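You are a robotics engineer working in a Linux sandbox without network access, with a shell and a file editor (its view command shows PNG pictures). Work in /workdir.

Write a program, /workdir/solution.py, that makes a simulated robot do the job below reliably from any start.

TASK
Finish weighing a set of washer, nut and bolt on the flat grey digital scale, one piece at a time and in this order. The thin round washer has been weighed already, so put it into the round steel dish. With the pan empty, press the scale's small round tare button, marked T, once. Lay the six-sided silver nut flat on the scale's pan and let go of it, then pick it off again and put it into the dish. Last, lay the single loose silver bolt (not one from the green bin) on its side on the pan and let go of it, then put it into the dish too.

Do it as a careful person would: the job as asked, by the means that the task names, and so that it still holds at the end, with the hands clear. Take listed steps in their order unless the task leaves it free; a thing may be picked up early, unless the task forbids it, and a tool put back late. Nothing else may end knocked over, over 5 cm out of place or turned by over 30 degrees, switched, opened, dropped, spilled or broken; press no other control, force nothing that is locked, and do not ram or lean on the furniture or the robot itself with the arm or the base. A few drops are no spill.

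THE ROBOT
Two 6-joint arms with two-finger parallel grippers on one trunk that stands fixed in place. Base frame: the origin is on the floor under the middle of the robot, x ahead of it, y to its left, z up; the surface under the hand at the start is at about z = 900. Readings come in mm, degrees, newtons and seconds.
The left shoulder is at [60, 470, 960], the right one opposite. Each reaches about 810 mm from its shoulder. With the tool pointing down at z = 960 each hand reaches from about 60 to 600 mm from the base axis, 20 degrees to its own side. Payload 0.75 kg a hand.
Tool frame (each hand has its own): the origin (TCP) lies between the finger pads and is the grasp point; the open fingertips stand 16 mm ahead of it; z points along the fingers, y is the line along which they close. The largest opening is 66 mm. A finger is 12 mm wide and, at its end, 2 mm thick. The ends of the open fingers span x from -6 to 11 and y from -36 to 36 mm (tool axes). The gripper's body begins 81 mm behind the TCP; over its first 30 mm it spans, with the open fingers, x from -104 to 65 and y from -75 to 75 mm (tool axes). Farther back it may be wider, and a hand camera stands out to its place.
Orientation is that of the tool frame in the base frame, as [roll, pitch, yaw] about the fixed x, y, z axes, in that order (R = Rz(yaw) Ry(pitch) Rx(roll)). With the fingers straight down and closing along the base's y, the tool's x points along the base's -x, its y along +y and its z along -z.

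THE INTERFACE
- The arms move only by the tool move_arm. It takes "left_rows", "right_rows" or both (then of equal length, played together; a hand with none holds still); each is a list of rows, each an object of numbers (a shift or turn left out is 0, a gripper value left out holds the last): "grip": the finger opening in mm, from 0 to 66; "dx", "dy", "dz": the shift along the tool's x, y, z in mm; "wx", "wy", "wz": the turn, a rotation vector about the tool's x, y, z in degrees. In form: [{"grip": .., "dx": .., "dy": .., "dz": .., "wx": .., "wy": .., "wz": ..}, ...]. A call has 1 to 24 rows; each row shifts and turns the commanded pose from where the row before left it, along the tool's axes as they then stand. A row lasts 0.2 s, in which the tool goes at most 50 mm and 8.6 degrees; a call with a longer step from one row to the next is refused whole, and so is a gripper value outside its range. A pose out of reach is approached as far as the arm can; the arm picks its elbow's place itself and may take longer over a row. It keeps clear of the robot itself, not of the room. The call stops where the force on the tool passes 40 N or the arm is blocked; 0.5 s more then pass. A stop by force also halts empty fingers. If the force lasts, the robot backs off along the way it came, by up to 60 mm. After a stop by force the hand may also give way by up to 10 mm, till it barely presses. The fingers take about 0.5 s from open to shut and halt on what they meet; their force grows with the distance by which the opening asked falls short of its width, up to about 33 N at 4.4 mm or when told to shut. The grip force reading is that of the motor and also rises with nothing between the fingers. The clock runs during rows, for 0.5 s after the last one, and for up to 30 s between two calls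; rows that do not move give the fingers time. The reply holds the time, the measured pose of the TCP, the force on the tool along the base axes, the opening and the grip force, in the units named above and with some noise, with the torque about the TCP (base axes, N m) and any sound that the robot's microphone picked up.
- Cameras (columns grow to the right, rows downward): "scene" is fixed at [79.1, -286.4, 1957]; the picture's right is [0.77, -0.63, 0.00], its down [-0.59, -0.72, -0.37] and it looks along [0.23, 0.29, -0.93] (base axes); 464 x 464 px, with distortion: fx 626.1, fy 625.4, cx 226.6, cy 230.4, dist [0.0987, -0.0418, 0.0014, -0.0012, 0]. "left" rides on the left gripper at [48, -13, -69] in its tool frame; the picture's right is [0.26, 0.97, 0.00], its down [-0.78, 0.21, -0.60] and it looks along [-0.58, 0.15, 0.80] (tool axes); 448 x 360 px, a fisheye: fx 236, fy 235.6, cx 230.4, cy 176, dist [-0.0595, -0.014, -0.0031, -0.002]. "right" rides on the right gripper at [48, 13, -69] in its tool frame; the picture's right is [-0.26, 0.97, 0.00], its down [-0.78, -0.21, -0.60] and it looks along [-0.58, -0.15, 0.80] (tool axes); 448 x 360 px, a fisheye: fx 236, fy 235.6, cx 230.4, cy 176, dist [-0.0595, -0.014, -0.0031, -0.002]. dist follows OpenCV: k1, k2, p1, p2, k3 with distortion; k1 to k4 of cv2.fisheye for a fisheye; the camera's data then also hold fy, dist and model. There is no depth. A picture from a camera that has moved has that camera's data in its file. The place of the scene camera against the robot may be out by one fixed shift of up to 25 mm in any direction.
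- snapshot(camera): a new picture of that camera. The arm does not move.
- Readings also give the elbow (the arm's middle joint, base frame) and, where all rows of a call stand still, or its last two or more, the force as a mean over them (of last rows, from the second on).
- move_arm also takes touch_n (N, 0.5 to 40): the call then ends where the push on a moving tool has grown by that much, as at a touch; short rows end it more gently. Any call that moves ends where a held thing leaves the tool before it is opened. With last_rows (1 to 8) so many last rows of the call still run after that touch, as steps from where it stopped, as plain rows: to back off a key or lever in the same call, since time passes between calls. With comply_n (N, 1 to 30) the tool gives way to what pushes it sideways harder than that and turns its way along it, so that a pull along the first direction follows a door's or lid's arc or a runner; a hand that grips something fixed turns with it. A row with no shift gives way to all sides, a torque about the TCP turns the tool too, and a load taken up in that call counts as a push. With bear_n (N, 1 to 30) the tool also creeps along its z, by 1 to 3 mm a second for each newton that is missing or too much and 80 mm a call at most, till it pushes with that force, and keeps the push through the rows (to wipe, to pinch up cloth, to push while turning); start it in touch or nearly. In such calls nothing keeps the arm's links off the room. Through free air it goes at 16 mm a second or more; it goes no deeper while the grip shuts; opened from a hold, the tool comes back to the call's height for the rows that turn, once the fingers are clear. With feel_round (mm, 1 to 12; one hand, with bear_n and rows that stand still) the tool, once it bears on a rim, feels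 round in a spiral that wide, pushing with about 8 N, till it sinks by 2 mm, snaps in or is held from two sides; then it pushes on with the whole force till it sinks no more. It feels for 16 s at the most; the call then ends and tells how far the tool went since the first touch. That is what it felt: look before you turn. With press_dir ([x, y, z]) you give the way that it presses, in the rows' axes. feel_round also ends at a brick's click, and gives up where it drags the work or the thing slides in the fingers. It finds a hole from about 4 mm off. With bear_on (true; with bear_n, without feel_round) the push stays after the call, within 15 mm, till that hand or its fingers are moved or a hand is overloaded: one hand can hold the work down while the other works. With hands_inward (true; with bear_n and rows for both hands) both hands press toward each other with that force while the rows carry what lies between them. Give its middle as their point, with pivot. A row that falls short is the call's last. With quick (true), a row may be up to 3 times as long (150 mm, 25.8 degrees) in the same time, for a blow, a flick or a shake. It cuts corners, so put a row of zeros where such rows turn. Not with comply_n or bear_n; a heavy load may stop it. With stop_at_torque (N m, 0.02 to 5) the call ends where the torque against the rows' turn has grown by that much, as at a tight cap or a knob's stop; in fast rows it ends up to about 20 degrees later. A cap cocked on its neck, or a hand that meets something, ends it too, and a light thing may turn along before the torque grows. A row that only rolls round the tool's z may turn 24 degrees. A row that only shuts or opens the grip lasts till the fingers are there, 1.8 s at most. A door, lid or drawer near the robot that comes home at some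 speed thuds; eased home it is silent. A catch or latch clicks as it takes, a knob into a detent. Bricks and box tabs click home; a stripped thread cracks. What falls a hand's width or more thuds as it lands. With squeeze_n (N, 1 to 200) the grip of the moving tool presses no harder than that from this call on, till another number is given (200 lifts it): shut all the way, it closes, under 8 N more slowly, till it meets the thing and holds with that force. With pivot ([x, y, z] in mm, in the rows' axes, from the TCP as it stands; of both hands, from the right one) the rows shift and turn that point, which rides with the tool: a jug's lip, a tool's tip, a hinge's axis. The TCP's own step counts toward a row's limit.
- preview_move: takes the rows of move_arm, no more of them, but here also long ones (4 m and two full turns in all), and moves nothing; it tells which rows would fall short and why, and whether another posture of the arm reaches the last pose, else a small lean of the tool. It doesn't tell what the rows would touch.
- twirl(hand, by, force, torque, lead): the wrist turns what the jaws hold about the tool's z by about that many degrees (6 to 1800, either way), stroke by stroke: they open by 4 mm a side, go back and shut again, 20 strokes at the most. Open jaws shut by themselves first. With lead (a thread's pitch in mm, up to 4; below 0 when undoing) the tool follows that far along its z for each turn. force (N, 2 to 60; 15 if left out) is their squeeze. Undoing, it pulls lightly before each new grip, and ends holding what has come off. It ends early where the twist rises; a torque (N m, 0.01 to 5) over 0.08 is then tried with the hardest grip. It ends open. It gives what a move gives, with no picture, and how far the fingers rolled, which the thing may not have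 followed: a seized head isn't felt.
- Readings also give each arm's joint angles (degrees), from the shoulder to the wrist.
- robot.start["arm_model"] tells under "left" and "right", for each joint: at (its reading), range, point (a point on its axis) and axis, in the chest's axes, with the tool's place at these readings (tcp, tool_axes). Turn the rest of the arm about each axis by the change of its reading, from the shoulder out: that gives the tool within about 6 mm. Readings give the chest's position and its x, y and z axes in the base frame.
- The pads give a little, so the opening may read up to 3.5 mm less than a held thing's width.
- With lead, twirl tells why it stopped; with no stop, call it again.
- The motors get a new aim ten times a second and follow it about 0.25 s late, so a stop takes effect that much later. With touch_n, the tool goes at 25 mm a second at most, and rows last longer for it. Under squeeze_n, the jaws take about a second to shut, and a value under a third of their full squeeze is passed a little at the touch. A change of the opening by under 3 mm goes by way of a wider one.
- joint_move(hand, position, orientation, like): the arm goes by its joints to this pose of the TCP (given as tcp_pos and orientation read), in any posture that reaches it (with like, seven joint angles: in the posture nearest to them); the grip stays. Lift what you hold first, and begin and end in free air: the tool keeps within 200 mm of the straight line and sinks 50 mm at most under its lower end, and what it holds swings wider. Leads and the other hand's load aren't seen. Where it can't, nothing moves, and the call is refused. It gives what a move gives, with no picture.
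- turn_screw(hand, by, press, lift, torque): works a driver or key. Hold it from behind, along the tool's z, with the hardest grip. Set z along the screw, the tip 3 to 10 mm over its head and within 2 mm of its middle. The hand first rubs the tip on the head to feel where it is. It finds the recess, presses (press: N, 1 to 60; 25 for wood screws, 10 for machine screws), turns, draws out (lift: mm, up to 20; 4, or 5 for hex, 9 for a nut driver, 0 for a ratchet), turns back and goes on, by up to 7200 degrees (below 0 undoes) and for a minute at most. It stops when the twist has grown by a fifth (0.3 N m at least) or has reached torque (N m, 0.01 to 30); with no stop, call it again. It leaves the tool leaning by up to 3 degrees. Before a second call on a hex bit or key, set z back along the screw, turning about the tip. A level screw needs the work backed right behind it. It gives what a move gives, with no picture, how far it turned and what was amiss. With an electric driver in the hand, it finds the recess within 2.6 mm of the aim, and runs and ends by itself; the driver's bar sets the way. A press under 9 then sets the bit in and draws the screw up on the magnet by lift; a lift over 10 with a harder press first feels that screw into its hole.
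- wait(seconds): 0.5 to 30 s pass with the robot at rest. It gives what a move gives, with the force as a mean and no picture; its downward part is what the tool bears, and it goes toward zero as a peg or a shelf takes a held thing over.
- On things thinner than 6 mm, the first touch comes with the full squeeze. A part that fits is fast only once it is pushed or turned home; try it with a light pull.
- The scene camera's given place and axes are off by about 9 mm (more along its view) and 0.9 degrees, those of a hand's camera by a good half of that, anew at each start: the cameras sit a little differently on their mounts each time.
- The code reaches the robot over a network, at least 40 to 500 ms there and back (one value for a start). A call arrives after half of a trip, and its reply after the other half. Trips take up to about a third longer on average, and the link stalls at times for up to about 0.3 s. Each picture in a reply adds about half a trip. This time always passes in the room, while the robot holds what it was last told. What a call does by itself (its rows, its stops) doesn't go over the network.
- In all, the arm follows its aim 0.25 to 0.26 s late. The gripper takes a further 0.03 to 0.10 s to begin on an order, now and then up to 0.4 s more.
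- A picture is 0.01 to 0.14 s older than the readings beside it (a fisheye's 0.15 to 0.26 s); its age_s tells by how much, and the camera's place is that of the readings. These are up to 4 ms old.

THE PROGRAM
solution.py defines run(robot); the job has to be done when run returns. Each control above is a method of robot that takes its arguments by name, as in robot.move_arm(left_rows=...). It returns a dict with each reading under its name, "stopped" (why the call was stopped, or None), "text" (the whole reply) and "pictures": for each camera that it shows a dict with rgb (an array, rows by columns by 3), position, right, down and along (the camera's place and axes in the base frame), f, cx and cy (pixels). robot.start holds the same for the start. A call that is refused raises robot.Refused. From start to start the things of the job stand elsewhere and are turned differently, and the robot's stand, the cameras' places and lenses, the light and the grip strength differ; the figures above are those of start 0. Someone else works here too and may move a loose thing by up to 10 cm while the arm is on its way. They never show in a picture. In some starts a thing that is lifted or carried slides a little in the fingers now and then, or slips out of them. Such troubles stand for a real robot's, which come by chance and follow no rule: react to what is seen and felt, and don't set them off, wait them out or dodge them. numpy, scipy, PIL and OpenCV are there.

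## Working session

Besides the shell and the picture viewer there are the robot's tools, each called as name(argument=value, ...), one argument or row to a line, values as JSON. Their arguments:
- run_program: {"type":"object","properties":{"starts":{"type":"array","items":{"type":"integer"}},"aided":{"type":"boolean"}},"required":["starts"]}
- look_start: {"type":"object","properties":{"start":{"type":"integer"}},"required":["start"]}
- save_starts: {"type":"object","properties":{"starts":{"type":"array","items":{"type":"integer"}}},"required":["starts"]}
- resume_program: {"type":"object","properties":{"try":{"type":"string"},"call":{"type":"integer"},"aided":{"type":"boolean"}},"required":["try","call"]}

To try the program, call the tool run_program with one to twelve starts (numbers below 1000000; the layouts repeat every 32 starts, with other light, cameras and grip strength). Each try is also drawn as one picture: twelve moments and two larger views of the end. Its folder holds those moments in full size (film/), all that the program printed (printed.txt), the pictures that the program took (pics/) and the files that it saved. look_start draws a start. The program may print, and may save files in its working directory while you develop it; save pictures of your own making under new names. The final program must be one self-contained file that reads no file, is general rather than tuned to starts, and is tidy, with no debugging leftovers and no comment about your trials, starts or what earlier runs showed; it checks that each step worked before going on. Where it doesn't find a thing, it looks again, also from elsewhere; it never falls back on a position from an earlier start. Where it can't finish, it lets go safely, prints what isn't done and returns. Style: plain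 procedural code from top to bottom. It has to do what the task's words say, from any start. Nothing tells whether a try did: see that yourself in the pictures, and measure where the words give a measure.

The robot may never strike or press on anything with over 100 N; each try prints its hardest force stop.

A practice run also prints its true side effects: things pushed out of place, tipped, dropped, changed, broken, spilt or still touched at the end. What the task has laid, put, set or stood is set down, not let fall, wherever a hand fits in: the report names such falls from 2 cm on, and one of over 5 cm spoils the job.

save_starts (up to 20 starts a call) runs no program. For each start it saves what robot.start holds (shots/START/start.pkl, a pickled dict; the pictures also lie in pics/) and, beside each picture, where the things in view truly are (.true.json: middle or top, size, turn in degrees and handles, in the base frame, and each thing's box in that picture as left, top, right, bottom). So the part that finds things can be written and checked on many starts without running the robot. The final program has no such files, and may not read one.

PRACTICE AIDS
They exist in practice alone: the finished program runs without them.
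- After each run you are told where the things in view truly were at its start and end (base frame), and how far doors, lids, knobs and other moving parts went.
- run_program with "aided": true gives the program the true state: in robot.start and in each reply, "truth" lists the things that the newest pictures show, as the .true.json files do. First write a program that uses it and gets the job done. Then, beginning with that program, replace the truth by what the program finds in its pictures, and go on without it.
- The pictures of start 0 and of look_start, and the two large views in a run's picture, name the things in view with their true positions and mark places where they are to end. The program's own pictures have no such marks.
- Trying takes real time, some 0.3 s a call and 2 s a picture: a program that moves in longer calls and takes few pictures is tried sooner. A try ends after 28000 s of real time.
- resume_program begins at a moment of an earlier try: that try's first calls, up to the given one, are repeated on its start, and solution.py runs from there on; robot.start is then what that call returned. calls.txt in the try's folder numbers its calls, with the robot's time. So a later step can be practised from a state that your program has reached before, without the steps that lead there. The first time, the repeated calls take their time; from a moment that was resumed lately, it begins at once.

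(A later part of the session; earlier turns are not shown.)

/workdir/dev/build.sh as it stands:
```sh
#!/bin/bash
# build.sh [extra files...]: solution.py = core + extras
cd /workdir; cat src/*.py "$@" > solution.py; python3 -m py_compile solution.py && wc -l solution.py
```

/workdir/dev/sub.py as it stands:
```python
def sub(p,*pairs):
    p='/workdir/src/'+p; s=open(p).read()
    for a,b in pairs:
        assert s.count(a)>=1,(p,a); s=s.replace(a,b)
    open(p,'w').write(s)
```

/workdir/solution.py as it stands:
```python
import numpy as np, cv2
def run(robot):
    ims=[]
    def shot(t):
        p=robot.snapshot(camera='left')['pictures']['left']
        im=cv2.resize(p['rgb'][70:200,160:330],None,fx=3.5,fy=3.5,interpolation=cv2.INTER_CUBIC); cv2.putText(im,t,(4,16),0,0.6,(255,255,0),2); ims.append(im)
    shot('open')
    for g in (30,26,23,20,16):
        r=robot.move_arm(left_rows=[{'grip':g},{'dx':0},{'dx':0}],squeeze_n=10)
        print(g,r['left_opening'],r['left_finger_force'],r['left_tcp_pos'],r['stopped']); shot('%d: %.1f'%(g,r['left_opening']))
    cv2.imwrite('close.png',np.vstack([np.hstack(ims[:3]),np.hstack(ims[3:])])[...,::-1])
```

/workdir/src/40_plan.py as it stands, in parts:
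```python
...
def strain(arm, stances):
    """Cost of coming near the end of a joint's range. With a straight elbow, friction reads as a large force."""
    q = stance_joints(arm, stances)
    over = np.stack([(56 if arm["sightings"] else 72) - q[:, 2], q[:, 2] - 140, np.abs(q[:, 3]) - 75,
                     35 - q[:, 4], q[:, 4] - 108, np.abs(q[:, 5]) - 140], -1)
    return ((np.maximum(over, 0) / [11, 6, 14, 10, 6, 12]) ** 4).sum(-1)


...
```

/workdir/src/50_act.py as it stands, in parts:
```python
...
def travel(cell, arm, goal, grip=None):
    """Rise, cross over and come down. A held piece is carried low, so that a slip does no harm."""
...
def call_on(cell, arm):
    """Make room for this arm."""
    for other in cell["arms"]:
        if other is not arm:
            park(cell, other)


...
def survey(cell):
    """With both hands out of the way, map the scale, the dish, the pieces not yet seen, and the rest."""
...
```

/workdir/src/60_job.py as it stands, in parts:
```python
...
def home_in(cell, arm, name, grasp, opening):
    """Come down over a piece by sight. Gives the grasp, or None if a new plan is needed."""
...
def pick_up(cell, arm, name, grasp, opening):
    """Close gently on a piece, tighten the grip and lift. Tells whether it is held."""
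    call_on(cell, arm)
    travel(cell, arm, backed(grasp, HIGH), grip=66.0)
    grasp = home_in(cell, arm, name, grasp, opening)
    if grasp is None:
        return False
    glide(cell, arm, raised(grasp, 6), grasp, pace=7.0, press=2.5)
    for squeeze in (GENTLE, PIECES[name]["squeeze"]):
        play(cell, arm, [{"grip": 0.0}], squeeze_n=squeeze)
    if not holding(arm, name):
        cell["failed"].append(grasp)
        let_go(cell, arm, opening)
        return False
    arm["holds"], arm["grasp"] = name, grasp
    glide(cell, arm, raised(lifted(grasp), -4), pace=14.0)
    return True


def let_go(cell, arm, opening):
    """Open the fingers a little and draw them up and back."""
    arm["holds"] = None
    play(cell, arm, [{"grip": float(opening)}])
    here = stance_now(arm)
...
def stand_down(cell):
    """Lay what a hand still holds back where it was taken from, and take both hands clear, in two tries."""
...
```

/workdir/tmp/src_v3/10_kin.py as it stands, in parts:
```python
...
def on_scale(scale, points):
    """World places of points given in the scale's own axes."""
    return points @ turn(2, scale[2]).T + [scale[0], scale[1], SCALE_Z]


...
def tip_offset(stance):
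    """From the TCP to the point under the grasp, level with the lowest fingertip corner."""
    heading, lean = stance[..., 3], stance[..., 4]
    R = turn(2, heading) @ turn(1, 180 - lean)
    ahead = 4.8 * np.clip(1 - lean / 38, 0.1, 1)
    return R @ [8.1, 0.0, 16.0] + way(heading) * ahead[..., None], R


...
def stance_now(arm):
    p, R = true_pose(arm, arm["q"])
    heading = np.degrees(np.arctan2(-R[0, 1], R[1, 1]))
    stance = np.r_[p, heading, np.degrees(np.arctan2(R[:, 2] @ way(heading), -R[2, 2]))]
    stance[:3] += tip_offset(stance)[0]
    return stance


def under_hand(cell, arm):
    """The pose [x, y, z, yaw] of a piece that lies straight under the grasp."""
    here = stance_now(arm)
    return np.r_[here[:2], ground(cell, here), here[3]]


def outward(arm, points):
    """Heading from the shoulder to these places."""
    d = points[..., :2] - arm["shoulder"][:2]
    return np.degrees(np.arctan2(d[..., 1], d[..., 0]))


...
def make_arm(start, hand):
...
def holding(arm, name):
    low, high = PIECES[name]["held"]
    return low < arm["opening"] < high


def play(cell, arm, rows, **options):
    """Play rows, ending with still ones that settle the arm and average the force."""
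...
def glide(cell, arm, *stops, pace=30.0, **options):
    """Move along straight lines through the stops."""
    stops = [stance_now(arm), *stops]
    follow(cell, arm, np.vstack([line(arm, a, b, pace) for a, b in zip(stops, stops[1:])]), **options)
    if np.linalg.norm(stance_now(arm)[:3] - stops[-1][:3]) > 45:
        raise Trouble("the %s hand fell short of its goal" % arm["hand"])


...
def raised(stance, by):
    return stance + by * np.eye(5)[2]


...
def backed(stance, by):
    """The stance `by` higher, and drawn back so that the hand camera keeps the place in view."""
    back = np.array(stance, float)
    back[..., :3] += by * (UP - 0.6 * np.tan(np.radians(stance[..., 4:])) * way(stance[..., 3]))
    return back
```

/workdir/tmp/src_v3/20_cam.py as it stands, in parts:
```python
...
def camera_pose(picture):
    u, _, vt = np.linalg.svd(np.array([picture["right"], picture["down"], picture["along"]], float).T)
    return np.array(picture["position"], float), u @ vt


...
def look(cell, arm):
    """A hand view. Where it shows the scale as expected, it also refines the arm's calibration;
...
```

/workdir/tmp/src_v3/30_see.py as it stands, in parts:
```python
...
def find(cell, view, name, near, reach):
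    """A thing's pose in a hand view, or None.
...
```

resume_program(
  try="020_start19",
  call=27,
)

```text
start 19: the program ran to its end; ended at 89 s after 11 calls; force stops 0; side effects: scale is still touched; picture: runs/021_start19/film.png
truly, at the start (base frame, mm): washer middle [571.0, 59.0, 919.0], turned 70.0 degrees; steel parts dish middle [425.0, 100.0, 915.0], turned 0.0 degrees; digital scale tare button middle [525.0, 186.0, 919.0], slid to -0.0 (shut 0.0, open 2.0); nut middle [437.0, -134.0, 904.0], turned 146.0 degrees; digital scale pan top [580.0, 82.0, 918.0], turned -180.0 degrees; bolt middle [515.0, 252.0, 909.0], turned -53.0 degrees; digital scale middle [580.0, 100.0, 909.0], turned -180.0 degrees; beige nutrunner bit middle [631.0, -69.0, 1003.0], turned to 0.0 degrees (shut 0.0, open 360.0)
truly, at the end (base frame, mm): washer middle [580.0, 48.0, 919.0], turned 71.0 degrees; steel parts dish middle [425.0, 100.0, 915.0], turned 0.0 degrees; nut middle [437.0, -134.0, 904.0], turned 146.0 degrees; digital scale pan top [580.0, 82.0, 918.0], turned -180.0 degrees; digital scale middle [580.0, 100.0, 909.0], turned -180.0 degrees; beige nutrunner bit middle [631.0, -69.0, 1003.0], turned to 0.0 degrees (shut 0.0, open 360.0); work bench fixture clamp middle [737.0, 103.0, 1013.0], turned to 31.0 degrees (shut 0.0, open 95.0); latch plate left screw middle [685.0, -180.0, 915.0], turned to 0.0 degrees (shut 0.0, open 1080.0); latch plate middle [671.0, -200.0, 906.0], turned 0.0 degrees; latch plate right screw middle [685.0, -220.0, 915.0], turned to 0.0 degrees (shut 0.0, open 1080.0); angle nutrunner middle [851.0, -66.0, 940.0], turned 0.0 degrees; beige nutrunner direction switch middle [877.0, -40.0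, 941.0], turned to -0.0 degrees (shut 0.0, open 46.0); latch plate left screw middle [810.0, -185.0, 915.0], turned to 0.0 degrees (shut 0.0, open 1080.0); latch plate middle [796.0, -205.0, 906.0], turned 0.0 degrees; work bench fixture swing stop middle [870.0, 227.0, 1043.0], turned to -90.0 degrees (shut -90.0, open 0.0); rubber stamp middle [660.0, -690.0, 939.0], turned 0.0 degrees
truly, parts that move: digital scale tare button slides from 0 (shut) to 2 (open) mm: -0 at the start, -0 to -0 on the way, -0 at the end; beige nutrunner bit turns from 0 (shut) to 360 (open) degrees: 0 at the start, 0 to 0 on the way, 0 at the end; latch plate right screw turns from 0 (shut) to 1080 (open) degrees: 0 at the start, 0 to 0 on the way, 0 at the end; latch plate left screw turns from 0 (shut) to 1080 (open) degrees: 0 at the start, 0 to 0 on the way, 0 at the end; work bench fixture clamp turns from 0 (shut) to 95 (open) degrees: 31 at the start, 31 to 31 on the way, 31 at the end; work bench fixture swing stop turns from -90 (shut) to 0 (open) degrees: -90 at the start, -90 to -90 on the way, -90 at the end; latch plate left screw turns from 0 (shut) to 1080 (open) degrees: 0 at the start, 0 to 0 on the way, 0 at the end; latch plate left screw turns from 0 (shut) to 1080 (open) degrees: 0 at the start, 0 to 0 on the way, 0 at the end
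30 30.1 1.0 [563.6, 58.6, 936.4] None
26 27.4 0.8 [563.4, 58.2, 936.4] None
23 23.6 1.4 [563.2, 57.9, 936.4] None
20 19.4 0.0 [563.2, 57.6, 936.5] None
16 16.0 1.9 [563.4, 57.8, 936.5] None
```

View /workdir/runs/021_start19/close.png

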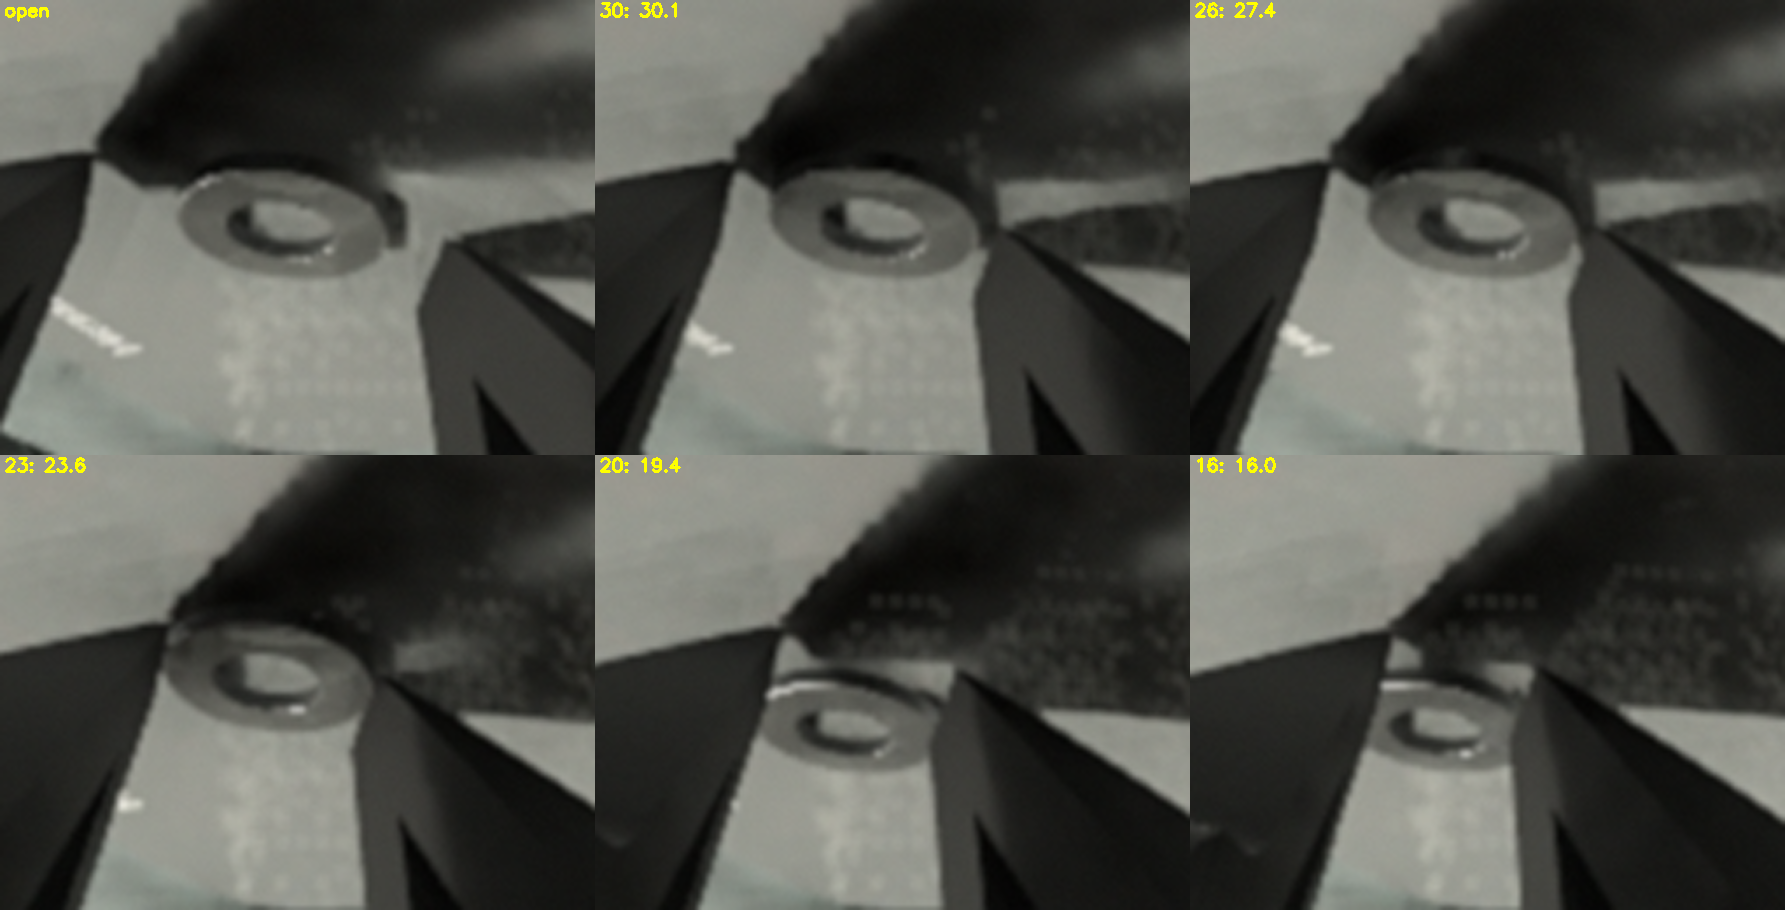

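```bash
cd /workdir/dev; cat > exp2.py <<'E'


def run(robot):
    cell = dict(robot=robot, arms=[make_arm(robot.start, hand) for hand in HANDS], pieces={}, failed=[], clicks=0,
                tared=False, overhead=camera_pose(robot.start["pictures"]["scene"]))
    survey(cell)
    far = cell["scale"][0] > 550
    arm = cell["arms"][0 if cell["scale"][1] > -25 else 1]
    home = on_scale(cell["scale"], PAN_AT) - 25 * way(outward(arm, cell["scale"]))
    out = open('grasps.txt', 'w')
    plan = [(l, d) for l in ((35, 45, 28) if far else (45, 35, 25, 15, 5)) for d in (3, 1.5, 0, 4.5, -1.5, 6, -3, 7.5)]
    call_on(cell, arm)
    for lean, d in plan:
      for attempt in range(3):
        try:
            pose = cell["pieces"]["washer"]
            grasp = np.r_[pose[:3], outward(arm, pose), lean]
            if strain(arm, grasp[None])[0] > 12: break
            travel(cell, arm, backed(grasp, HIGH), grip=66.0)
            grasp = home_in(cell, arm, "washer", grasp, 40); cell["failed"] = []
            if grasp is None: continue
            w = way(grasp[3]); g = grasp.copy(); g[:3] += d * w
            glide(cell, arm, raised(g, 6), g, pace=7.0, press=2.5)
            off = stance_now(arm)[:3] - grasp[:3]; o = []
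            for s in (10, 24):
                try: play(cell, arm, [{"grip": 0.0}], squeeze_n=s)
                except Trouble: pass
                o.append(arm["opening"])
            held = holding(arm, "washer"); o3 = 0
            if held:
                try:
                    arm["holds"], arm["grasp"] = "washer", grasp
                    glide(cell, arm, raised(g, 12), pace=14.0); o3 = arm["opening"]
                    land = np.r_[home, outward(arm, home), lean]
                    glide(cell, arm, raised(land, 9), land, pace=12.0, press=0.5)
                except Slip: o3 = -1
                cell["pieces"]["washer"] = under_hand(cell, arm)
            let_go(cell, arm, 36)
            p = find(cell, look(cell, arm), "washer", cell["pieces"]["washer"], 130)
            pop = np.nan if p is None or held else (p[:3] - grasp[:3]) @ w
            if p is not None: cell["pieces"]["washer"] = p
            print('%s lean %d d %.1f along %.1f z %.1f open %.1f %.1f %.1f pop %.1f' % (arm["hand"], lean, d, off @ w, off[2], *o, o3, pop), file=out, flush=True)
            break
        except Trouble as t:
            print(t, file=out, flush=True); stand_down(cell)
    stand_down(cell)
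E
./build.sh dev/exp2.py
```

```text
1508 solution.py
```

run_program(
  starts=[19,17,16],
  aided=true,
)

```text
start 19: the program ran to its end; ended at 635 s after 320 calls; force stops 0; side effects: none; picture: runs/022_start19/film.png
truly, at the start (base frame, mm): washer middle [571.0, 59.0, 919.0], turned 70.0 degrees; steel parts dish middle [425.0, 100.0, 915.0], turned 0.0 degrees; digital scale tare button middle [525.0, 186.0, 919.0], slid to -0.0 (shut 0.0, open 2.0); nut middle [437.0, -134.0, 904.0], turned 146.0 degrees; digital scale pan top [580.0, 82.0, 918.0], turned -180.0 degrees; bolt middle [515.0, 252.0, 909.0], turned -53.0 degrees; digital scale middle [580.0, 100.0, 909.0], turned -180.0 degrees; beige nutrunner bit middle [631.0, -69.0, 1003.0], turned to 0.0 degrees (shut 0.0, open 360.0)
truly, at the end (base frame, mm): washer middle [555.0, 101.0, 919.0], turned 45.0 degrees; steel parts dish middle [425.0, 100.0, 915.0], turned 0.0 degrees; digital scale tare button middle [525.0, 186.0, 919.0], slid to -0.0 (shut 0.0, open 2.0); nut middle [437.0, -134.0, 904.0], turned 146.0 degrees; digital scale pan top [580.0, 82.0, 918.0], turned -180.0 degrees; bolt middle [515.0, 252.0, 909.0], turned -53.0 degrees; rubber stamp middle [660.0, -690.0, 939.0], turned 0.0 degrees; link arm middle [717.0, -580.0, 907.0], turned 0.0 degrees; link arm middle [717.0, -525.0, 907.0], turned 0.0 degrees; latch plate middle [676.0, -350.0, 906.0], turned 0.0 degrees; silver link arm bush middle [760.0, -580.0, 920.0], slid to 0.0 (shut 0.0, open 10.0)
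truly, parts that move: digital scale tare button slides from 0 (shut) to 2 (open) mm: -0 at the start, -0 to -0 on the way, -0 at the end; beige nutrunner bit turns from 0 (shut) to 360 (open) degrees: 0 at the start, 0 to 0 on the way, 0 at the end; latch plate right screw turns from 0 (shut) to 1080 (open) degrees: 0 at the start, 0 to 0 on the way, 0 at the end; latch plate left screw turns from 0 (shut) to 1080 (open) degrees: 0 at the start, 0 to 0 on the way, 0 at the end; work bench fixture clamp turns from 0 (shut) to 95 (open) degrees: 31 at the start, 31 to 31 on the way, 31 at the end; work bench fixture swing stop turns from -90 (shut) to 0 (open) degrees: -90 at the start, -90 to -90 on the way, -90 at the end; latch plate left screw turns from 0 (shut) to 1080 (open) degrees: 0 at the start, 0 to 0 on the way, 0 at the end; latch plate left screw turns from 0 (shut) to 1080 (open) degrees: 0 at the start, 0 to 0 on the way, 0 at the end

start 17: the program ran to its end; ended at 581 s after 314 calls; force stops 0; side effects: none; picture: runs/022_start17/film.png
truly, at the start (base frame, mm): washer middle [488.0, -81.0, 919.0], turned 14.0 degrees; steel parts dish middle [375.0, -50.0, 915.0], turned 0.0 degrees; digital scale tare button middle [475.0, 36.0, 919.0], slid to -0.0 (shut 0.0, open 2.0); nut middle [343.0, -148.0, 904.0], turned 4.0 degrees; digital scale pan top [530.0, -68.0, 918.0], turned -180.0 degrees; bolt middle [335.0, 186.0, 909.0], turned 59.0 degrees; digital scale middle [530.0, -50.0, 909.0], turned -180.0 degrees; beige nutrunner bit middle [581.0, -219.0, 1003.0], turned to 0.0 degrees (shut 0.0, open 360.0); work bench fixture clamp middle [687.0, -47.0, 1013.0], turned to 31.0 degrees (shut 0.0, open 95.0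)
truly, at the end (base frame, mm): washer middle [511.0, -85.0, 919.0], turned -31.0 degrees; steel parts dish middle [375.0, -50.0, 915.0], turned 0.0 degrees; digital scale tare button middle [475.0, 38.0, 919.0], slid to -0.0 (shut 0.0, open 2.0); nut middle [343.0, -148.0, 904.0], turned 4.0 degrees; digital scale pan top [529.0, -67.0, 918.0], turned 179.0 degrees; bolt middle [335.0, 186.0, 909.0], turned 59.0 degrees; latch plate middle [626.0, -500.0, 906.0], turned 0.0 degrees; link arm middle [667.0, -620.0, 907.0], turned 0.0 degrees; link arm middle [667.0, -675.0, 907.0], turned 0.0 degrees; black link arm bush middle [710.0, -620.0, 920.0], slid to 0.0 (shut 0.0, open 10.0); link arm middle [667.0, -730.0, 907.0], turned 0.0 degrees; rubber stamp middle [610.0, -840.0, 939.0], turned 0.0 degrees; latch plate middle [621.0, -350.0, 906.0], turned 0.0 degrees; blue link arm bush middle [710.0, -675.0, 920.0], slid to 0.0 (shut 0.0, open 10.0); latch plate left screw middle [635.0, -330.0, 915.0], turned to 0.0 degrees (shut 0.0, open 1080.0); silver link arm bush middle [710.0, -730.0, 920.0], slid to 0.0 (shut 0.0, open 10.0)
truly, parts that move: digital scale tare button slides from 0 (shut) to 2 (open) mm: -0 at the start, -0 to -0 on the way, -0 at the end; beige nutrunner bit turns from 0 (shut) to 360 (open) degrees: 0 at the start, 0 to 0 on the way, 0 at the end; work bench fixture clamp turns from 0 (shut) to 95 (open) degrees: 31 at the start, 31 to 31 on the way, 31 at the end; latch plate left screw turns from 0 (shut) to 1080 (open) degrees: 0 at the start, 0 to 0 on the way, 0 at the end; blue link arm bush slides from 0 (shut) to 10 (open) mm: 0 at the start, 0 to 0 on the way, 0 at the end; silver link arm bush slides from 0 (shut) to 10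 (open) mm: 0 at the start, 0 to 0 on the way, 0 at the end; work bench fixture swing stop turns from -90 (shut) to 0 (open) degrees: -90 at the start, -90 to -90 on the way, -90 at the end; latch plate left screw turns from 0 (shut) to 1080 (open) degrees: 0 at the start, 0 to 0 on the way, 0 at the end

start 16: the program ran to its end; ended at 547 s after 318 calls; force stops 0; side effects: none; picture: runs/022_start16/film.png
truly, at the start (base frame, mm): washer middle [423.0, -3.0, 919.0], turned -16.0 degrees; steel parts dish middle [318.0, -39.0, 915.0], turned -180.0 degrees; digital scale tare button middle [425.0, 86.0, 919.0], slid to -0.0 (shut 0.0, open 2.0); nut middle [311.0, -136.0, 904.0], turned 57.0 degrees; digital scale pan top [480.0, -18.0, 918.0], turned 180.0 degrees; bolt middle [337.0, 119.0, 909.0], turned -27.0 degrees; beige nutrunner bit middle [531.0, -169.0, 1003.0], turned to 0.0 degrees (shut 0.0, open 360.0); digital scale middle [480.0, 0.0, 909.0], turned 180.0 degrees; latch plate middle [571.0, -300.0, 906.0], turned 0.0 degrees; work bench fixture clamp middle [637.0, 3.0, 1013.0], turned to 31.0 degrees (shut 0.0, open 95.0); latch plate middle [576.0, -450.0, 906.0], turned 0.0 degrees
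truly, at the end (base frame, mm): washer middle [461.0, 4.0, 919.0], turned 144.0 degrees; steel parts dish middle [312.0, -9.0, 915.0], turned 179.0 degrees; digital scale tare button middle [427.0, 87.0, 919.0], slid to -0.0 (shut 0.0, open 2.0); nut middle [311.0, -136.0, 904.0], turned 57.0 degrees; digital scale pan top [482.0, -17.0, 918.0], turned 180.0 degrees; bolt middle [337.0, 119.0, 909.0], turned -27.0 degrees; latch plate middle [576.0, -450.0, 906.0], turned 0.0 degrees; link arm middle [617.0, -570.0, 907.0], turned 0.0 degrees; link arm middle [617.0, -625.0, 907.0], turned 0.0 degrees; link arm middle [617.0, -680.0, 907.0], turned 0.0 degrees; rubber stamp middle [560.0, -790.0, 939.0], turned 0.0 degrees; black link arm bush middle [660.0, -570.0, 920.0], slid to 0.0 (shut 0.0, open 10.0); blue link arm bush middle [660.0, -625.0, 920.0], slid to 0.0 (shut 0.0, open 10.0); silver link arm bush middle [660.0, -680.0, 920.0], slid to 0.0 (shut 0.0, open 10.0); latch plate right screw middle [585.0, -320.0, 915.0], turned to 0.0 degrees (shut 0.0, open 1080.0); latch plate middle [571.0, -300.0, 906.0], turned 0.0 degrees
truly, parts that move: digital scale tare button slides from 0 (shut) to 2 (open) mm: -0 at the start, -0 to -0 on the way, -0 at the end; beige nutrunner bit turns from 0 (shut) to 360 (open) degrees: 0 at the start, 0 to 0 on the way, 0 at the end; work bench fixture clamp turns from 0 (shut) to 95 (open) degrees: 31 at the start, 31 to 31 on the way, 31 at the end; silver link arm bush slides from 0 (shut) to 10 (open) mm: 0 at the start, 0 to 0 on the way, 0 at the end; work bench fixture swing stop turns from -90 (shut) to 0 (open) degrees: -90 at the start, -90 to -90 on the way, -90 at the end; latch plate left screw turns from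 0 (shut) to 1080 (open) degrees: 0 at the start, 0 to 0 on the way, 0 at the end; latch plate left washer slides from 0 (shut) to 4 (open) mm: 0 at the start, 0 to 0 on the way, 0 at the end; latch plate right screw turns from 0 (shut) to 1080 (open) degrees: 0 at the start, 0 to 0 on the way, 0 at the end
```

```bash
cd /workdir/runs; for r in 19 17 16; do echo == $r; sort -k3,3n -k7,7n 022_start$r/grasps.txt | awk '{print $3,"a",$7,"z",$9,"o",$11,$12,$13,"pop",$15}'; done
```

```text
== 19
28 a -2.6 z -0.2 o 22.7 22.2 22.2 pop nan
28 a -1.8 z 0.2 o 22.3 22.1 22.1 pop nan
28 a 0.2 z -0.2 o 22.5 22.2 22.2 pop nan
28 a 1.2 z 0.2 o 22.7 22.3 22.3 pop nan
28 a 2.3 z 0.2 o 22.7 22.5 22.3 pop nan
28 a 5.0 z -0.1 o 22.6 22.4 22.4 pop nan
28 a 5.4 z -0.1 o 22.8 22.2 22.2 pop nan
28 a 8.4 z -0.1 o 0.0 0.0 0.0 pop -8.3
35 a -2.5 z -0.2 o 22.5 22.2 22.2 pop nan
35 a -1.7 z -0.4 o 22.8 22.4 22.4 pop nan
35 a 0.3 z -0.2 o 22.5 22.3 22.3 pop nan
35 a 1.6 z -0.8 o 22.9 22.5 22.5 pop nan
35 a 2.3 z -0.1 o 22.7 22.2 22.2 pop nan
35 a 4.6 z 0.2 o 23.0 22.3 22.3 pop nan
35 a 5.9 z -0.1 o 22.4 22.1 22.1 pop nan
35 a 6.7 z -0.2 o 22.9 22.1 22.1 pop nan
45 a -3.1 z 0.4 o 0.0 0.0 0.0 pop 12.8
45 a -0.8 z 0.5 o 22.7 22.3 22.3 pop nan
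45 a -0.0 z 0.3 o 22.8 22.4 22.4 pop nan
45 a 2.4 z 0.3 o 22.7 22.0 22.0 pop nan
45 a 4.0 z 0.2 o 22.5 22.4 22.4 pop nan
45 a 4.2 z 0.2 o 22.8 22.3 22.3 pop nan
45 a 5.3 z 0.4 o 22.5 22.2 22.2 pop nan
45 a 7.4 z 0.1 o 22.7 22.2 21.8 pop nan
== 17
15 a -1.7 z -0.7 o 22.5 22.2 22.2 pop nan
15 a -1.6 z -0.7 o 22.8 22.4 22.4 pop nan
15 a -0.2 z -0.5 o 22.6 22.5 22.5 pop nan
15 a 2.4 z -0.5 o 22.9 22.1 22.1 pop nan
15 a 3.0 z -0.4 o 23.1 22.5 22.5 pop nan
15 a 4.4 z -0.6 o 22.9 22.2 22.2 pop nan
15 a 4.9 z -0.6 o 22.7 21.9 21.9 pop nan
15 a 5.9 z -0.6 o 22.5 22.3 22.3 pop nan
25 a -1.5 z -0.2 o 22.5 22.3 22.3 pop nan
25 a -0.7 z -0.0 o 22.5 22.3 22.3 pop nan
25 a 0.5 z -0.0 o 22.8 22.3 22.3 pop nan
25 a 1.3 z -0.1 o 22.7 22.5 22.5 pop nan
25 a 1.4 z -0.2 o 22.6 22.2 22.2 pop nan
25 a 5.7 z -0.0 o 22.9 22.1 22.1 pop nan
25 a 6.3 z 0.0 o 22.9 22.4 22.4 pop nan
25 a 6.5 z -0.3 o 22.5 22.3 22.3 pop nan
35 a -3.1 z 0.2 o 0.0 0.0 0.0 pop 11.8
35 a -1.0 z 0.3 o 22.6 22.5 22.5 pop nan
35 a -0.0 z 0.2 o 22.8 22.3 22.3 pop nan
35 a 2.9 z 0.5 o 22.6 22.2 22.2 pop nan
35 a 5.7 z 1.1 o 21.4 0.0 0.0 pop -32.1
35 a 5.8 z 0.1 o 22.7 22.3 22.3 pop nan
35 a 7.0 z 0.1 o 20.3 20.0 19.8 pop nan
35 a 7.6 z 0.2 o 21.1 20.1 20.1 pop nan
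== 16
25 a -2.1 z -0.7 o 22.8 22.1 22.1 pop nan
25 a -0.4 z -0.7 o 22.7 22.5 22.5 pop nan
25 a 0.3 z -0.6 o 22.9 22.2 22.2 pop nan
25 a 0.7 z -0.5 o 22.4 22.3 22.3 pop nan
25 a 1.7 z -0.9 o 22.6 22.2 22.2 pop nan
25 a 4.7 z -0.8 o 22.8 22.5 22.5 pop nan
25 a 5.9 z -0.9 o 22.9 22.5 22.5 pop nan
25 a 7.4 z -0.6 o 22.8 22.1 22.1 pop nan
35 a -2.1 z -0.1 o 23.1 0.0 0.0 pop 9.4
35 a -1.2 z -0.2 o 22.6 22.2 22.2 pop nan
35 a 0.8 z -0.2 o 22.9 22.4 22.4 pop nan
35 a 2.7 z -0.3 o 22.4 22.1 22.1 pop nan
35 a 3.1 z 0.0 o 22.7 22.2 22.2 pop nan
35 a 4.9 z -0.4 o 22.8 22.3 22.3 pop nan
35 a 5.2 z -0.1 o 22.6 22.4 22.4 pop nan
35 a 7.5 z -0.3 o 22.4 22.2 -1.0 pop nan
45 a -2.5 z 0.2 o 0.1 0.1 0.0 pop 9.0
45 a -0.3 z 0.3 o 22.8 22.2 22.2 pop nan
45 a 0.2 z 0.3 o 22.8 22.2 22.2 pop nan
45 a 0.4 z 0.2 o 23.0 22.4 22.4 pop nan
45 a 2.8 z 0.4 o 22.7 22.4 22.4 pop nan
45 a 3.5 z 0.2 o 22.6 22.0 22.0 pop nan
45 a 6.4 z 0.5 o 22.8 22.3 22.3 pop nan
45 a 6.9 z 0.3 o 22.8 22.3 22.2 pop nan
```

```bash
cd /workdir/dev; python3 - <<'E'
from sub import sub
sub('10_kin.py',
('ahead = 4.8 * np.clip(1 - lean / 38, 0.1, 1)','ahead = 4.8 * np.clip(1 - lean / 38, 0.1, 1) - 2.5'),
('"""From the TCP to the point under the grasp, level with the lowest fingertip corner."""',
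 '"""From the TCP to the point under the middle of what the pads grip, level with the lowest fingertip corner."""'))
sub('60_job.py',
('''    for squeeze in (GENTLE, PIECES[name]["squeeze"]):
        play(cell, arm, [{"grip": 0.0}], squeeze_n=squeeze)
    if not holding(arm, name):
        cell["failed"].append(grasp)
        let_go(cell, arm, opening)
        return False
    arm["holds"], arm["grasp"] = name, grasp
''','''    arm["holds"], arm["grasp"] = name, grasp
    try:
        for squeeze in (GENTLE, PIECES[name]["squeeze"]):
            play(cell, arm, [{"grip": 0.0}], squeeze_n=squeeze)
    except Slip:
        cell["failed"].append(grasp)
        let_go(cell, arm, opening)
        return False
'''))
E
./build.sh dev/wrap.py
```

```text
1537 solution.py
```

run_program(
  starts=[19,51,83,167],
)

```text
start 19: the program ran to its end; ended at 304 s after 127 calls; force stops 0; side effects: none; picture: runs/023_start19/film.png
truly, at the start (base frame, mm): washer middle [571.0, 59.0, 919.0], turned 70.0 degrees; steel parts dish middle [425.0, 100.0, 915.0], turned 0.0 degrees; digital scale tare button middle [525.0, 186.0, 919.0], slid to -0.0 (shut 0.0, open 2.0); nut middle [437.0, -134.0, 904.0], turned 146.0 degrees; digital scale pan top [580.0, 82.0, 918.0], turned -180.0 degrees; bolt middle [515.0, 252.0, 909.0], turned -53.0 degrees; digital scale middle [580.0, 100.0, 909.0], turned -180.0 degrees; beige nutrunner bit middle [631.0, -69.0, 1003.0], turned to 0.0 degrees (shut 0.0, open 360.0)
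truly, at the end (base frame, mm): washer middle [446.0, 79.0, 905.0], turned 61.0 degrees; steel parts dish middle [425.0, 100.0, 915.0], turned 0.0 degrees; digital scale tare button middle [525.0, 186.0, 919.0], slid to -0.0 (shut 0.0, open 2.0); nut middle [437.0, 107.0, 908.0], turned -180.0 degrees; digital scale pan top [580.0, 82.0, 918.0], turned 180.0 degrees; bolt middle [404.0, 93.0, 913.0], turned -61.0 degrees; rubber stamp middle [660.0, -690.0, 939.0], turned 0.0 degrees; link arm middle [717.0, -580.0, 907.0], turned 0.0 degrees; link arm middle [717.0, -470.0, 907.0], turned 0.0 degrees; latch plate middle [676.0, -350.0, 906.0], turned 0.0 degrees; silver link arm bush middle [760.0, -580.0, 920.0], slid to 0.0 (shut 0.0, open 10.0)
truly, parts that move: digital scale tare button slides from 0 (shut) to 2 (open) mm: -0 at the start, -0 to 2 on the way, -0 at the end; beige nutrunner bit turns from 0 (shut) to 360 (open) degrees: 0 at the start, 0 to 0 on the way, 0 at the end; latch plate right screw turns from 0 (shut) to 1080 (open) degrees: 0 at the start, 0 to 0 on the way, 0 at the end; latch plate left screw turns from 0 (shut) to 1080 (open) degrees: 0 at the start, 0 to 0 on the way, 0 at the end; work bench fixture clamp turns from 0 (shut) to 95 (open) degrees: 31 at the start, 31 to 31 on the way, 31 at the end; work bench fixture swing stop turns from -90 (shut) to 0 (open) degrees: -90 at the start, -90 to -90 on the way, -90 at the end; latch plate left screw turns from 0 (shut) to 1080 (open) degrees: 0 at the start, 0 to 0 on the way, 0 at the end; latch plate left screw turns from 0 (shut) to 1080 (open) degrees: 0 at the start, 0 to 0 on the way, 0 at the end
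 124.2 find nut #50 in home_in nut NONE [[0.16], [0.16, 0.12]]
 129.4 search nut [424.4, -138.0, 900.0, 22.9]
 219.3 find bolt #90 in home_in bolt NONE [[-0.08], [0.21, 0.18]]
 225.0 find bolt #92 in search bolt d 80.2 [[-0.06], [0.73, 0.33]]
 225.0 search bolt [497.7, 329.8, 900.0, 132.4]
Done: the washer, the nut and the bolt lie in the dish.

start 51: the program ran to its end; ended at 936 s after 358 calls; force stops 0; side effects: none; picture: runs/023_start51/film.png
truly, at the start (base frame, mm): washer middle [571.0, 59.0, 919.0], turned 70.0 degrees; steel parts dish middle [425.0, 100.0, 915.0], turned 0.0 degrees; digital scale tare button middle [525.0, 186.0, 919.0], slid to -0.0 (shut 0.0, open 2.0); nut middle [437.0, -134.0, 904.0], turned 146.0 degrees; digital scale pan top [580.0, 82.0, 918.0], turned -180.0 degrees; bolt middle [515.0, 252.0, 909.0], turned -53.0 degrees; digital scale middle [580.0, 100.0, 909.0], turned -180.0 degrees; beige nutrunner bit middle [631.0, -69.0, 1003.0], turned to 0.0 degrees (shut 0.0, open 360.0); work bench fixture clamp middle [737.0, 103.0, 1013.0], turned to 31.0 degrees (shut 0.0, open 95.0)
truly, at the end (base frame, mm): washer middle [444.0, 81.0, 905.0], turned 61.0 degrees; steel parts dish middle [425.0, 100.0, 915.0], turned 0.0 degrees; digital scale tare button middle [525.0, 186.0, 919.0], slid to -0.0 (shut 0.0, open 2.0); nut middle [443.0, 107.0, 908.0], turned -180.0 degrees; digital scale pan top [580.0, 82.0, 918.0], turned 180.0 degrees; bolt middle [412.0, 101.0, 913.0], turned -76.0 degrees; rubber stamp middle [660.0, -690.0, 939.0], turned 0.0 degrees; link arm middle [717.0, -580.0, 907.0], turned 0.0 degrees; link arm middle [717.0, -525.0, 907.0], turned 0.0 degrees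; link arm middle [717.0, -470.0, 907.0], turned 0.0 degrees; silver link arm bush middle [760.0, -580.0, 920.0], slid to 0.0 (shut 0.0, open 10.0); latch plate middle [676.0, -350.0, 906.0], turned 0.0 degrees; ink pad middle [680.0, -810.0, 908.0], turned 0.0 degrees
truly, parts that move: digital scale tare button slides from 0 (shut) to 2 (open) mm: -0 at the start, -0 to 2 on the way, -0 at the end; beige nutrunner bit turns from 0 (shut) to 360 (open) degrees: 0 at the start, 0 to 0 on the way, 0 at the end; work bench fixture clamp turns from 0 (shut) to 95 (open) degrees: 31 at the start, 31 to 31 on the way, 31 at the end; work bench fixture swing stop turns from -90 (shut) to 0 (open) degrees: -90 at the start, -90 to -90 on the way, -90 at the end; latch plate left screw turns from 0 (shut) to 1080 (open) degrees: 0 at the start, 0 to 0 on the way, 0 at the end; latch plate right screw turns from 0 (shut) to 1080 (open) degrees: 0 at the start, 0 to 0 on the way, 0 at the end; latch plate left washer slides from 0 (shut) to 4 (open) mm: 0 at the start, 0 to 0 on the way, 0 at the end; latch plate right washer slides from 0 (shut) to 4 (open) mm: 0 at the start, 0 to 0 on the way, 0 at the end
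 find nut #190 in search nut NONE [[0.01], [0.18, 0.11]]
 509.3 find nut #192 in search nut NONE [[-0.05], [0.29, 0.15]]
 514.8 find nut #194 in search nut NONE [[-0.01], [0.11, 0.1]]
 528.4 find nut #198 in search nut NONE [[-0.0], [0.17, 0.08]]
 532.7 find nut #200 in search nut NONE [[-0.0], [0.14, 0.13]]
 536.6 find nut #202 in search nut NONE [[-0.0], [0.07, 0.06]]
Trouble: the nut wasn't found.
 557.3 find nut #210 in home_in nut NONE [[0.12], [0.12, 0.04]]
 561.2 find nut #212 in home_in nut NONE [[0.39], [0.39, 0.15]]
 567.0 search nut [401.0, -121.2, 900.0, 13.9]
 572.6 find nut #216 in home_in nut NONE [[0.45], [0.45, 0.12]]
 577.6 search nut [401.4, -121.5, 900.0, 35.2]
 584.5 find nut #220 in home_in nut NONE [[0.49], [0.49, 0.16]]
 591.6 search nut [401.0, -121.7, 900.0, 29.2]
 597.8 find nut #224 in home_in nut NONE [[0.33], [0.33, 0.12]]
 603.8 search nut [401.4, -121.7, 900.0, 29.2]
 611.0 find nut #228 in home_in nut NONE [[0.47], [0.47, 0.2]]
 617.9 find nut #230 in search nut NONE [[0.53], [0.53, 0.12]]
 623.5 find nut #232 in search nut NONE [[0.49], [0.49, 0.08]]
 638.2 find nut #237 in search nut NONE [[0.38], [0.38, 0.17]]
 643.9 find nut #239 in search nut NONE [[0.04], [0.1, 0.04]]
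 648.9 find nut #241 in search nut NONE [[0.01], [0.08, 0.04]]
 653.9 find nut #243 in search nut NONE [[0.42], [0.42, 0.05]]
 658.4 find nut #245 in search nut NONE [[0.05], [0.57, 0.23]]
 663.2 find nut #247 in search nut NONE [[0.04], [0.49, 0.11]]
 669.2 find nut #249 in search nut NONE [[0.06], [0.19, 0.12]]
 674.5 find nut #251 in search nut NONE [[0.03], [0.11, 0.1]]
 680.8 find nut #253 in search nut NONE [[-0.01], [0.17, 0.15]]
 686.5 find nut #255 in search nut NONE [[0.02], [0.17, 0.15]]
 691.9 find nut #257 in search nut NONE [[0.01], [0.13, 0.12]]
 698.0 find nut #259 in search nut NONE [[-0.0], [0.18, 0.16]]
 703.8 find nut #261 in search nut NONE [[-0.04], [0.12, 0.11]]
 709.5 find nut #263 in search nut NONE [[-0.01], [0.1, 0.09]]
 723.3 find nut #267 in search nut NONE [[-0.0], [0.13, 0.08]]
 727.5 find nut #269 in search nut NONE [[-0.0], [0.17, 0.17]]
 731.5 find nut #271 in search nut NONE [[-0.0], [0.07, 0.06]]
Trouble: the nut wasn't found.
 747.4 find nut #277 in home_in nut NONE [[0.34], [0.34, 0.12]]
 753.1 search nut [401.1, -121.1, 900.0, 31.1]
 815.6 find nut #303 in home_in nut NONE [[0.14], [0.14, 0.07]]
 822.2 find nut #305 in home_in nut d 66.2 [[0.01], [0.76, 0.19]]
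Done: the washer, the nut and the bolt lie in the dish.

start 83: the program ran to its end; ended at 259 s after 122 calls; force stops 0; side effects: none; picture: runs/023_start83/film.png
truly, at the start (base frame, mm): washer middle [571.0, 59.0, 919.0], turned 70.0 degrees; steel parts dish middle [425.0, 100.0, 915.0], turned 0.0 degrees; digital scale tare button middle [525.0, 186.0, 919.0], slid to -0.0 (shut 0.0, open 2.0); nut middle [437.0, -134.0, 904.0], turned 146.0 degrees; digital scale pan top [580.0, 82.0, 918.0], turned -180.0 degrees; bolt middle [515.0, 252.0, 909.0], turned -53.0 degrees; beige nutrunner bit middle [631.0, -69.0, 1003.0], turned to 0.0 degrees (shut 0.0, open 360.0); digital scale middle [580.0, 100.0, 909.0], turned -180.0 degrees
truly, at the end (base frame, mm): washer middle [444.0, 79.0, 905.0], turned 59.0 degrees; steel parts dish middle [425.0, 100.0, 915.0], turned 0.0 degrees; digital scale tare button middle [525.0, 186.0, 919.0], slid to -0.0 (shut 0.0, open 2.0); nut middle [418.0, 89.0, 908.0], turned -151.0 degrees; digital scale pan top [580.0, 82.0, 918.0], turned 180.0 degrees; bolt middle [430.0, 119.0, 913.0], turned -32.0 degrees; rubber stamp middle [660.0, -690.0, 939.0], turned 0.0 degrees; link arm middle [717.0, -580.0, 907.0], turned 0.0 degrees; latch plate middle [676.0, -350.0, 906.0], turned 0.0 degrees
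truly, parts that move: digital scale tare button slides from 0 (shut) to 2 (open) mm: -0 at the start, -0 to 2 on the way, -0 at the end; beige nutrunner bit turns from 0 (shut) to 360 (open) degrees: 0 at the start, 0 to 0 on the way, 0 at the end; work bench fixture clamp turns from 0 (shut) to 95 (open) degrees: 31 at the start, 31 to 31 on the way, 31 at the end; work bench fixture swing stop turns from -90 (shut) to 0 (open) degrees: -90 at the start, -90 to -90 on the way, -90 at the end; latch plate left screw turns from 0 (shut) to 1080 (open) degrees: 0 at the start, 0 to 0 on the way, 0 at the end; latch plate right screw turns from 0 (shut) to 1080 (open) degrees: 0 at the start, 0 to 0 on the way, 0 at the end; inspection lamp switch turns from 0 (shut) to 90 (open) degrees: -0 at the start, -0 to -0 on the way, -0 at the end; latch plate left screw turns from 0 (shut) to 1080 (open) degrees: 0 at the start, 0 to 0 on the way, 0 at the end
 112.5 find nut #49 in home_in nut NONE [[0.22], [0.22, 0.12]]
 118.1 search nut [444.1, -127.9, 900.0, 27.0]
Done: the washer, the nut and the bolt lie in the dish.

start 167: the program ran to its end; ended at 277 s after 120 calls; force stops 0; side effects: none; picture: runs/023_start167/film.png
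truly, at the start (base frame, mm): washer middle [562.0, -14.0, 919.0], turned 66.0 degrees; steel parts dish middle [375.0, -50.0, 915.0], turned 0.0 degrees; digital scale tare button middle [475.0, 36.0, 919.0], slid to -0.0 (shut 0.0, open 2.0); nut middle [368.0, -224.0, 904.0], turned 95.0 degrees; digital scale pan top [530.0, -68.0, 918.0], turned -180.0 degrees; bolt middle [423.0, 184.0, 909.0], turned 71.0 degrees; digital scale middle [530.0, -50.0, 909.0], turned -180.0 degrees; beige nutrunner bit middle [581.0, -219.0, 1003.0], turned to 0.0 degrees (shut 0.0, open 360.0); work bench fixture clamp middle [687.0, -47.0, 1013.0], turned to 31.0 degrees (shut 0.0, open 95.0)
truly, at the end (base frame, mm): washer middle [393.0, -30.0, 905.0], turned 59.0 degrees; steel parts dish middle [375.0, -50.0, 915.0], turned 0.0 degrees; digital scale tare button middle [475.0, 36.0, 919.0], slid to -0.0 (shut 0.0, open 2.0); nut middle [392.0, -57.0, 908.0], turned 121.0 degrees; digital scale pan top [530.0, -68.0, 918.0], turned 180.0 degrees; bolt middle [370.0, -51.0, 913.0], turned 105.0 degrees; latch plate middle [626.0, -500.0, 906.0], turned 0.0 degrees; link arm middle [667.0, -620.0, 907.0], turned 0.0 degrees; link arm middle [667.0, -675.0, 907.0], turned 0.0 degrees; latch plate middle [621.0, -350.0, 906.0], turned 0.0 degrees; black link arm bush middle [710.0, -620.0, 920.0], slid to 0.0 (shut 0.0, open 10.0); latch plate left screw middle [635.0, -330.0, 915.0], turned to 0.0 degrees (shut 0.0, open 1080.0); link arm middle [667.0, -730.0, 907.0], turned 0.0 degrees; blue link arm bush middle [710.0, -675.0, 920.0], slid to 0.0 (shut 0.0, open 10.0); rubber stamp middle [610.0, -840.0, 939.0], turned 0.0 degrees; beige nutrunner bit middle [581.0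, -219.0, 1003.0], turned to 0.0 degrees (shut 0.0, open 360.0)
truly, parts that move: digital scale tare button slides from 0 (shut) to 2 (open) mm: -0 at the start, -0 to 2 on the way, -0 at the end; beige nutrunner bit turns from 0 (shut) to 360 (open) degrees: 0 at the start, 0 to 0 on the way, 0 at the end; work bench fixture clamp turns from 0 (shut) to 95 (open) degrees: 31 at the start, 31 to 31 on the way, 31 at the end; latch plate right screw turns from 0 (shut) to 1080 (open) degrees: 0 at the start, 0 to 0 on the way, 0 at the end; latch plate left screw turns from 0 (shut) to 1080 (open) degrees: 0 at the start, 0 to 0 on the way, 0 at the end; black link arm bush slides from 0 (shut) to 10 (open) mm: 0 at the start, 0 to 0 on the way, 0 at the end; silver link arm bush slides from 0 (shut) to 10 (open) mm: 0 at the start, 0 to 0 on the way, 0 at the end; work bench fixture swing stop turns from -90 (shut) to 0 (open) degrees: -90 at the start, -90 to -90 on the way, -90 at the end
Done: the washer, the nut and the bolt lie in the dish.
```

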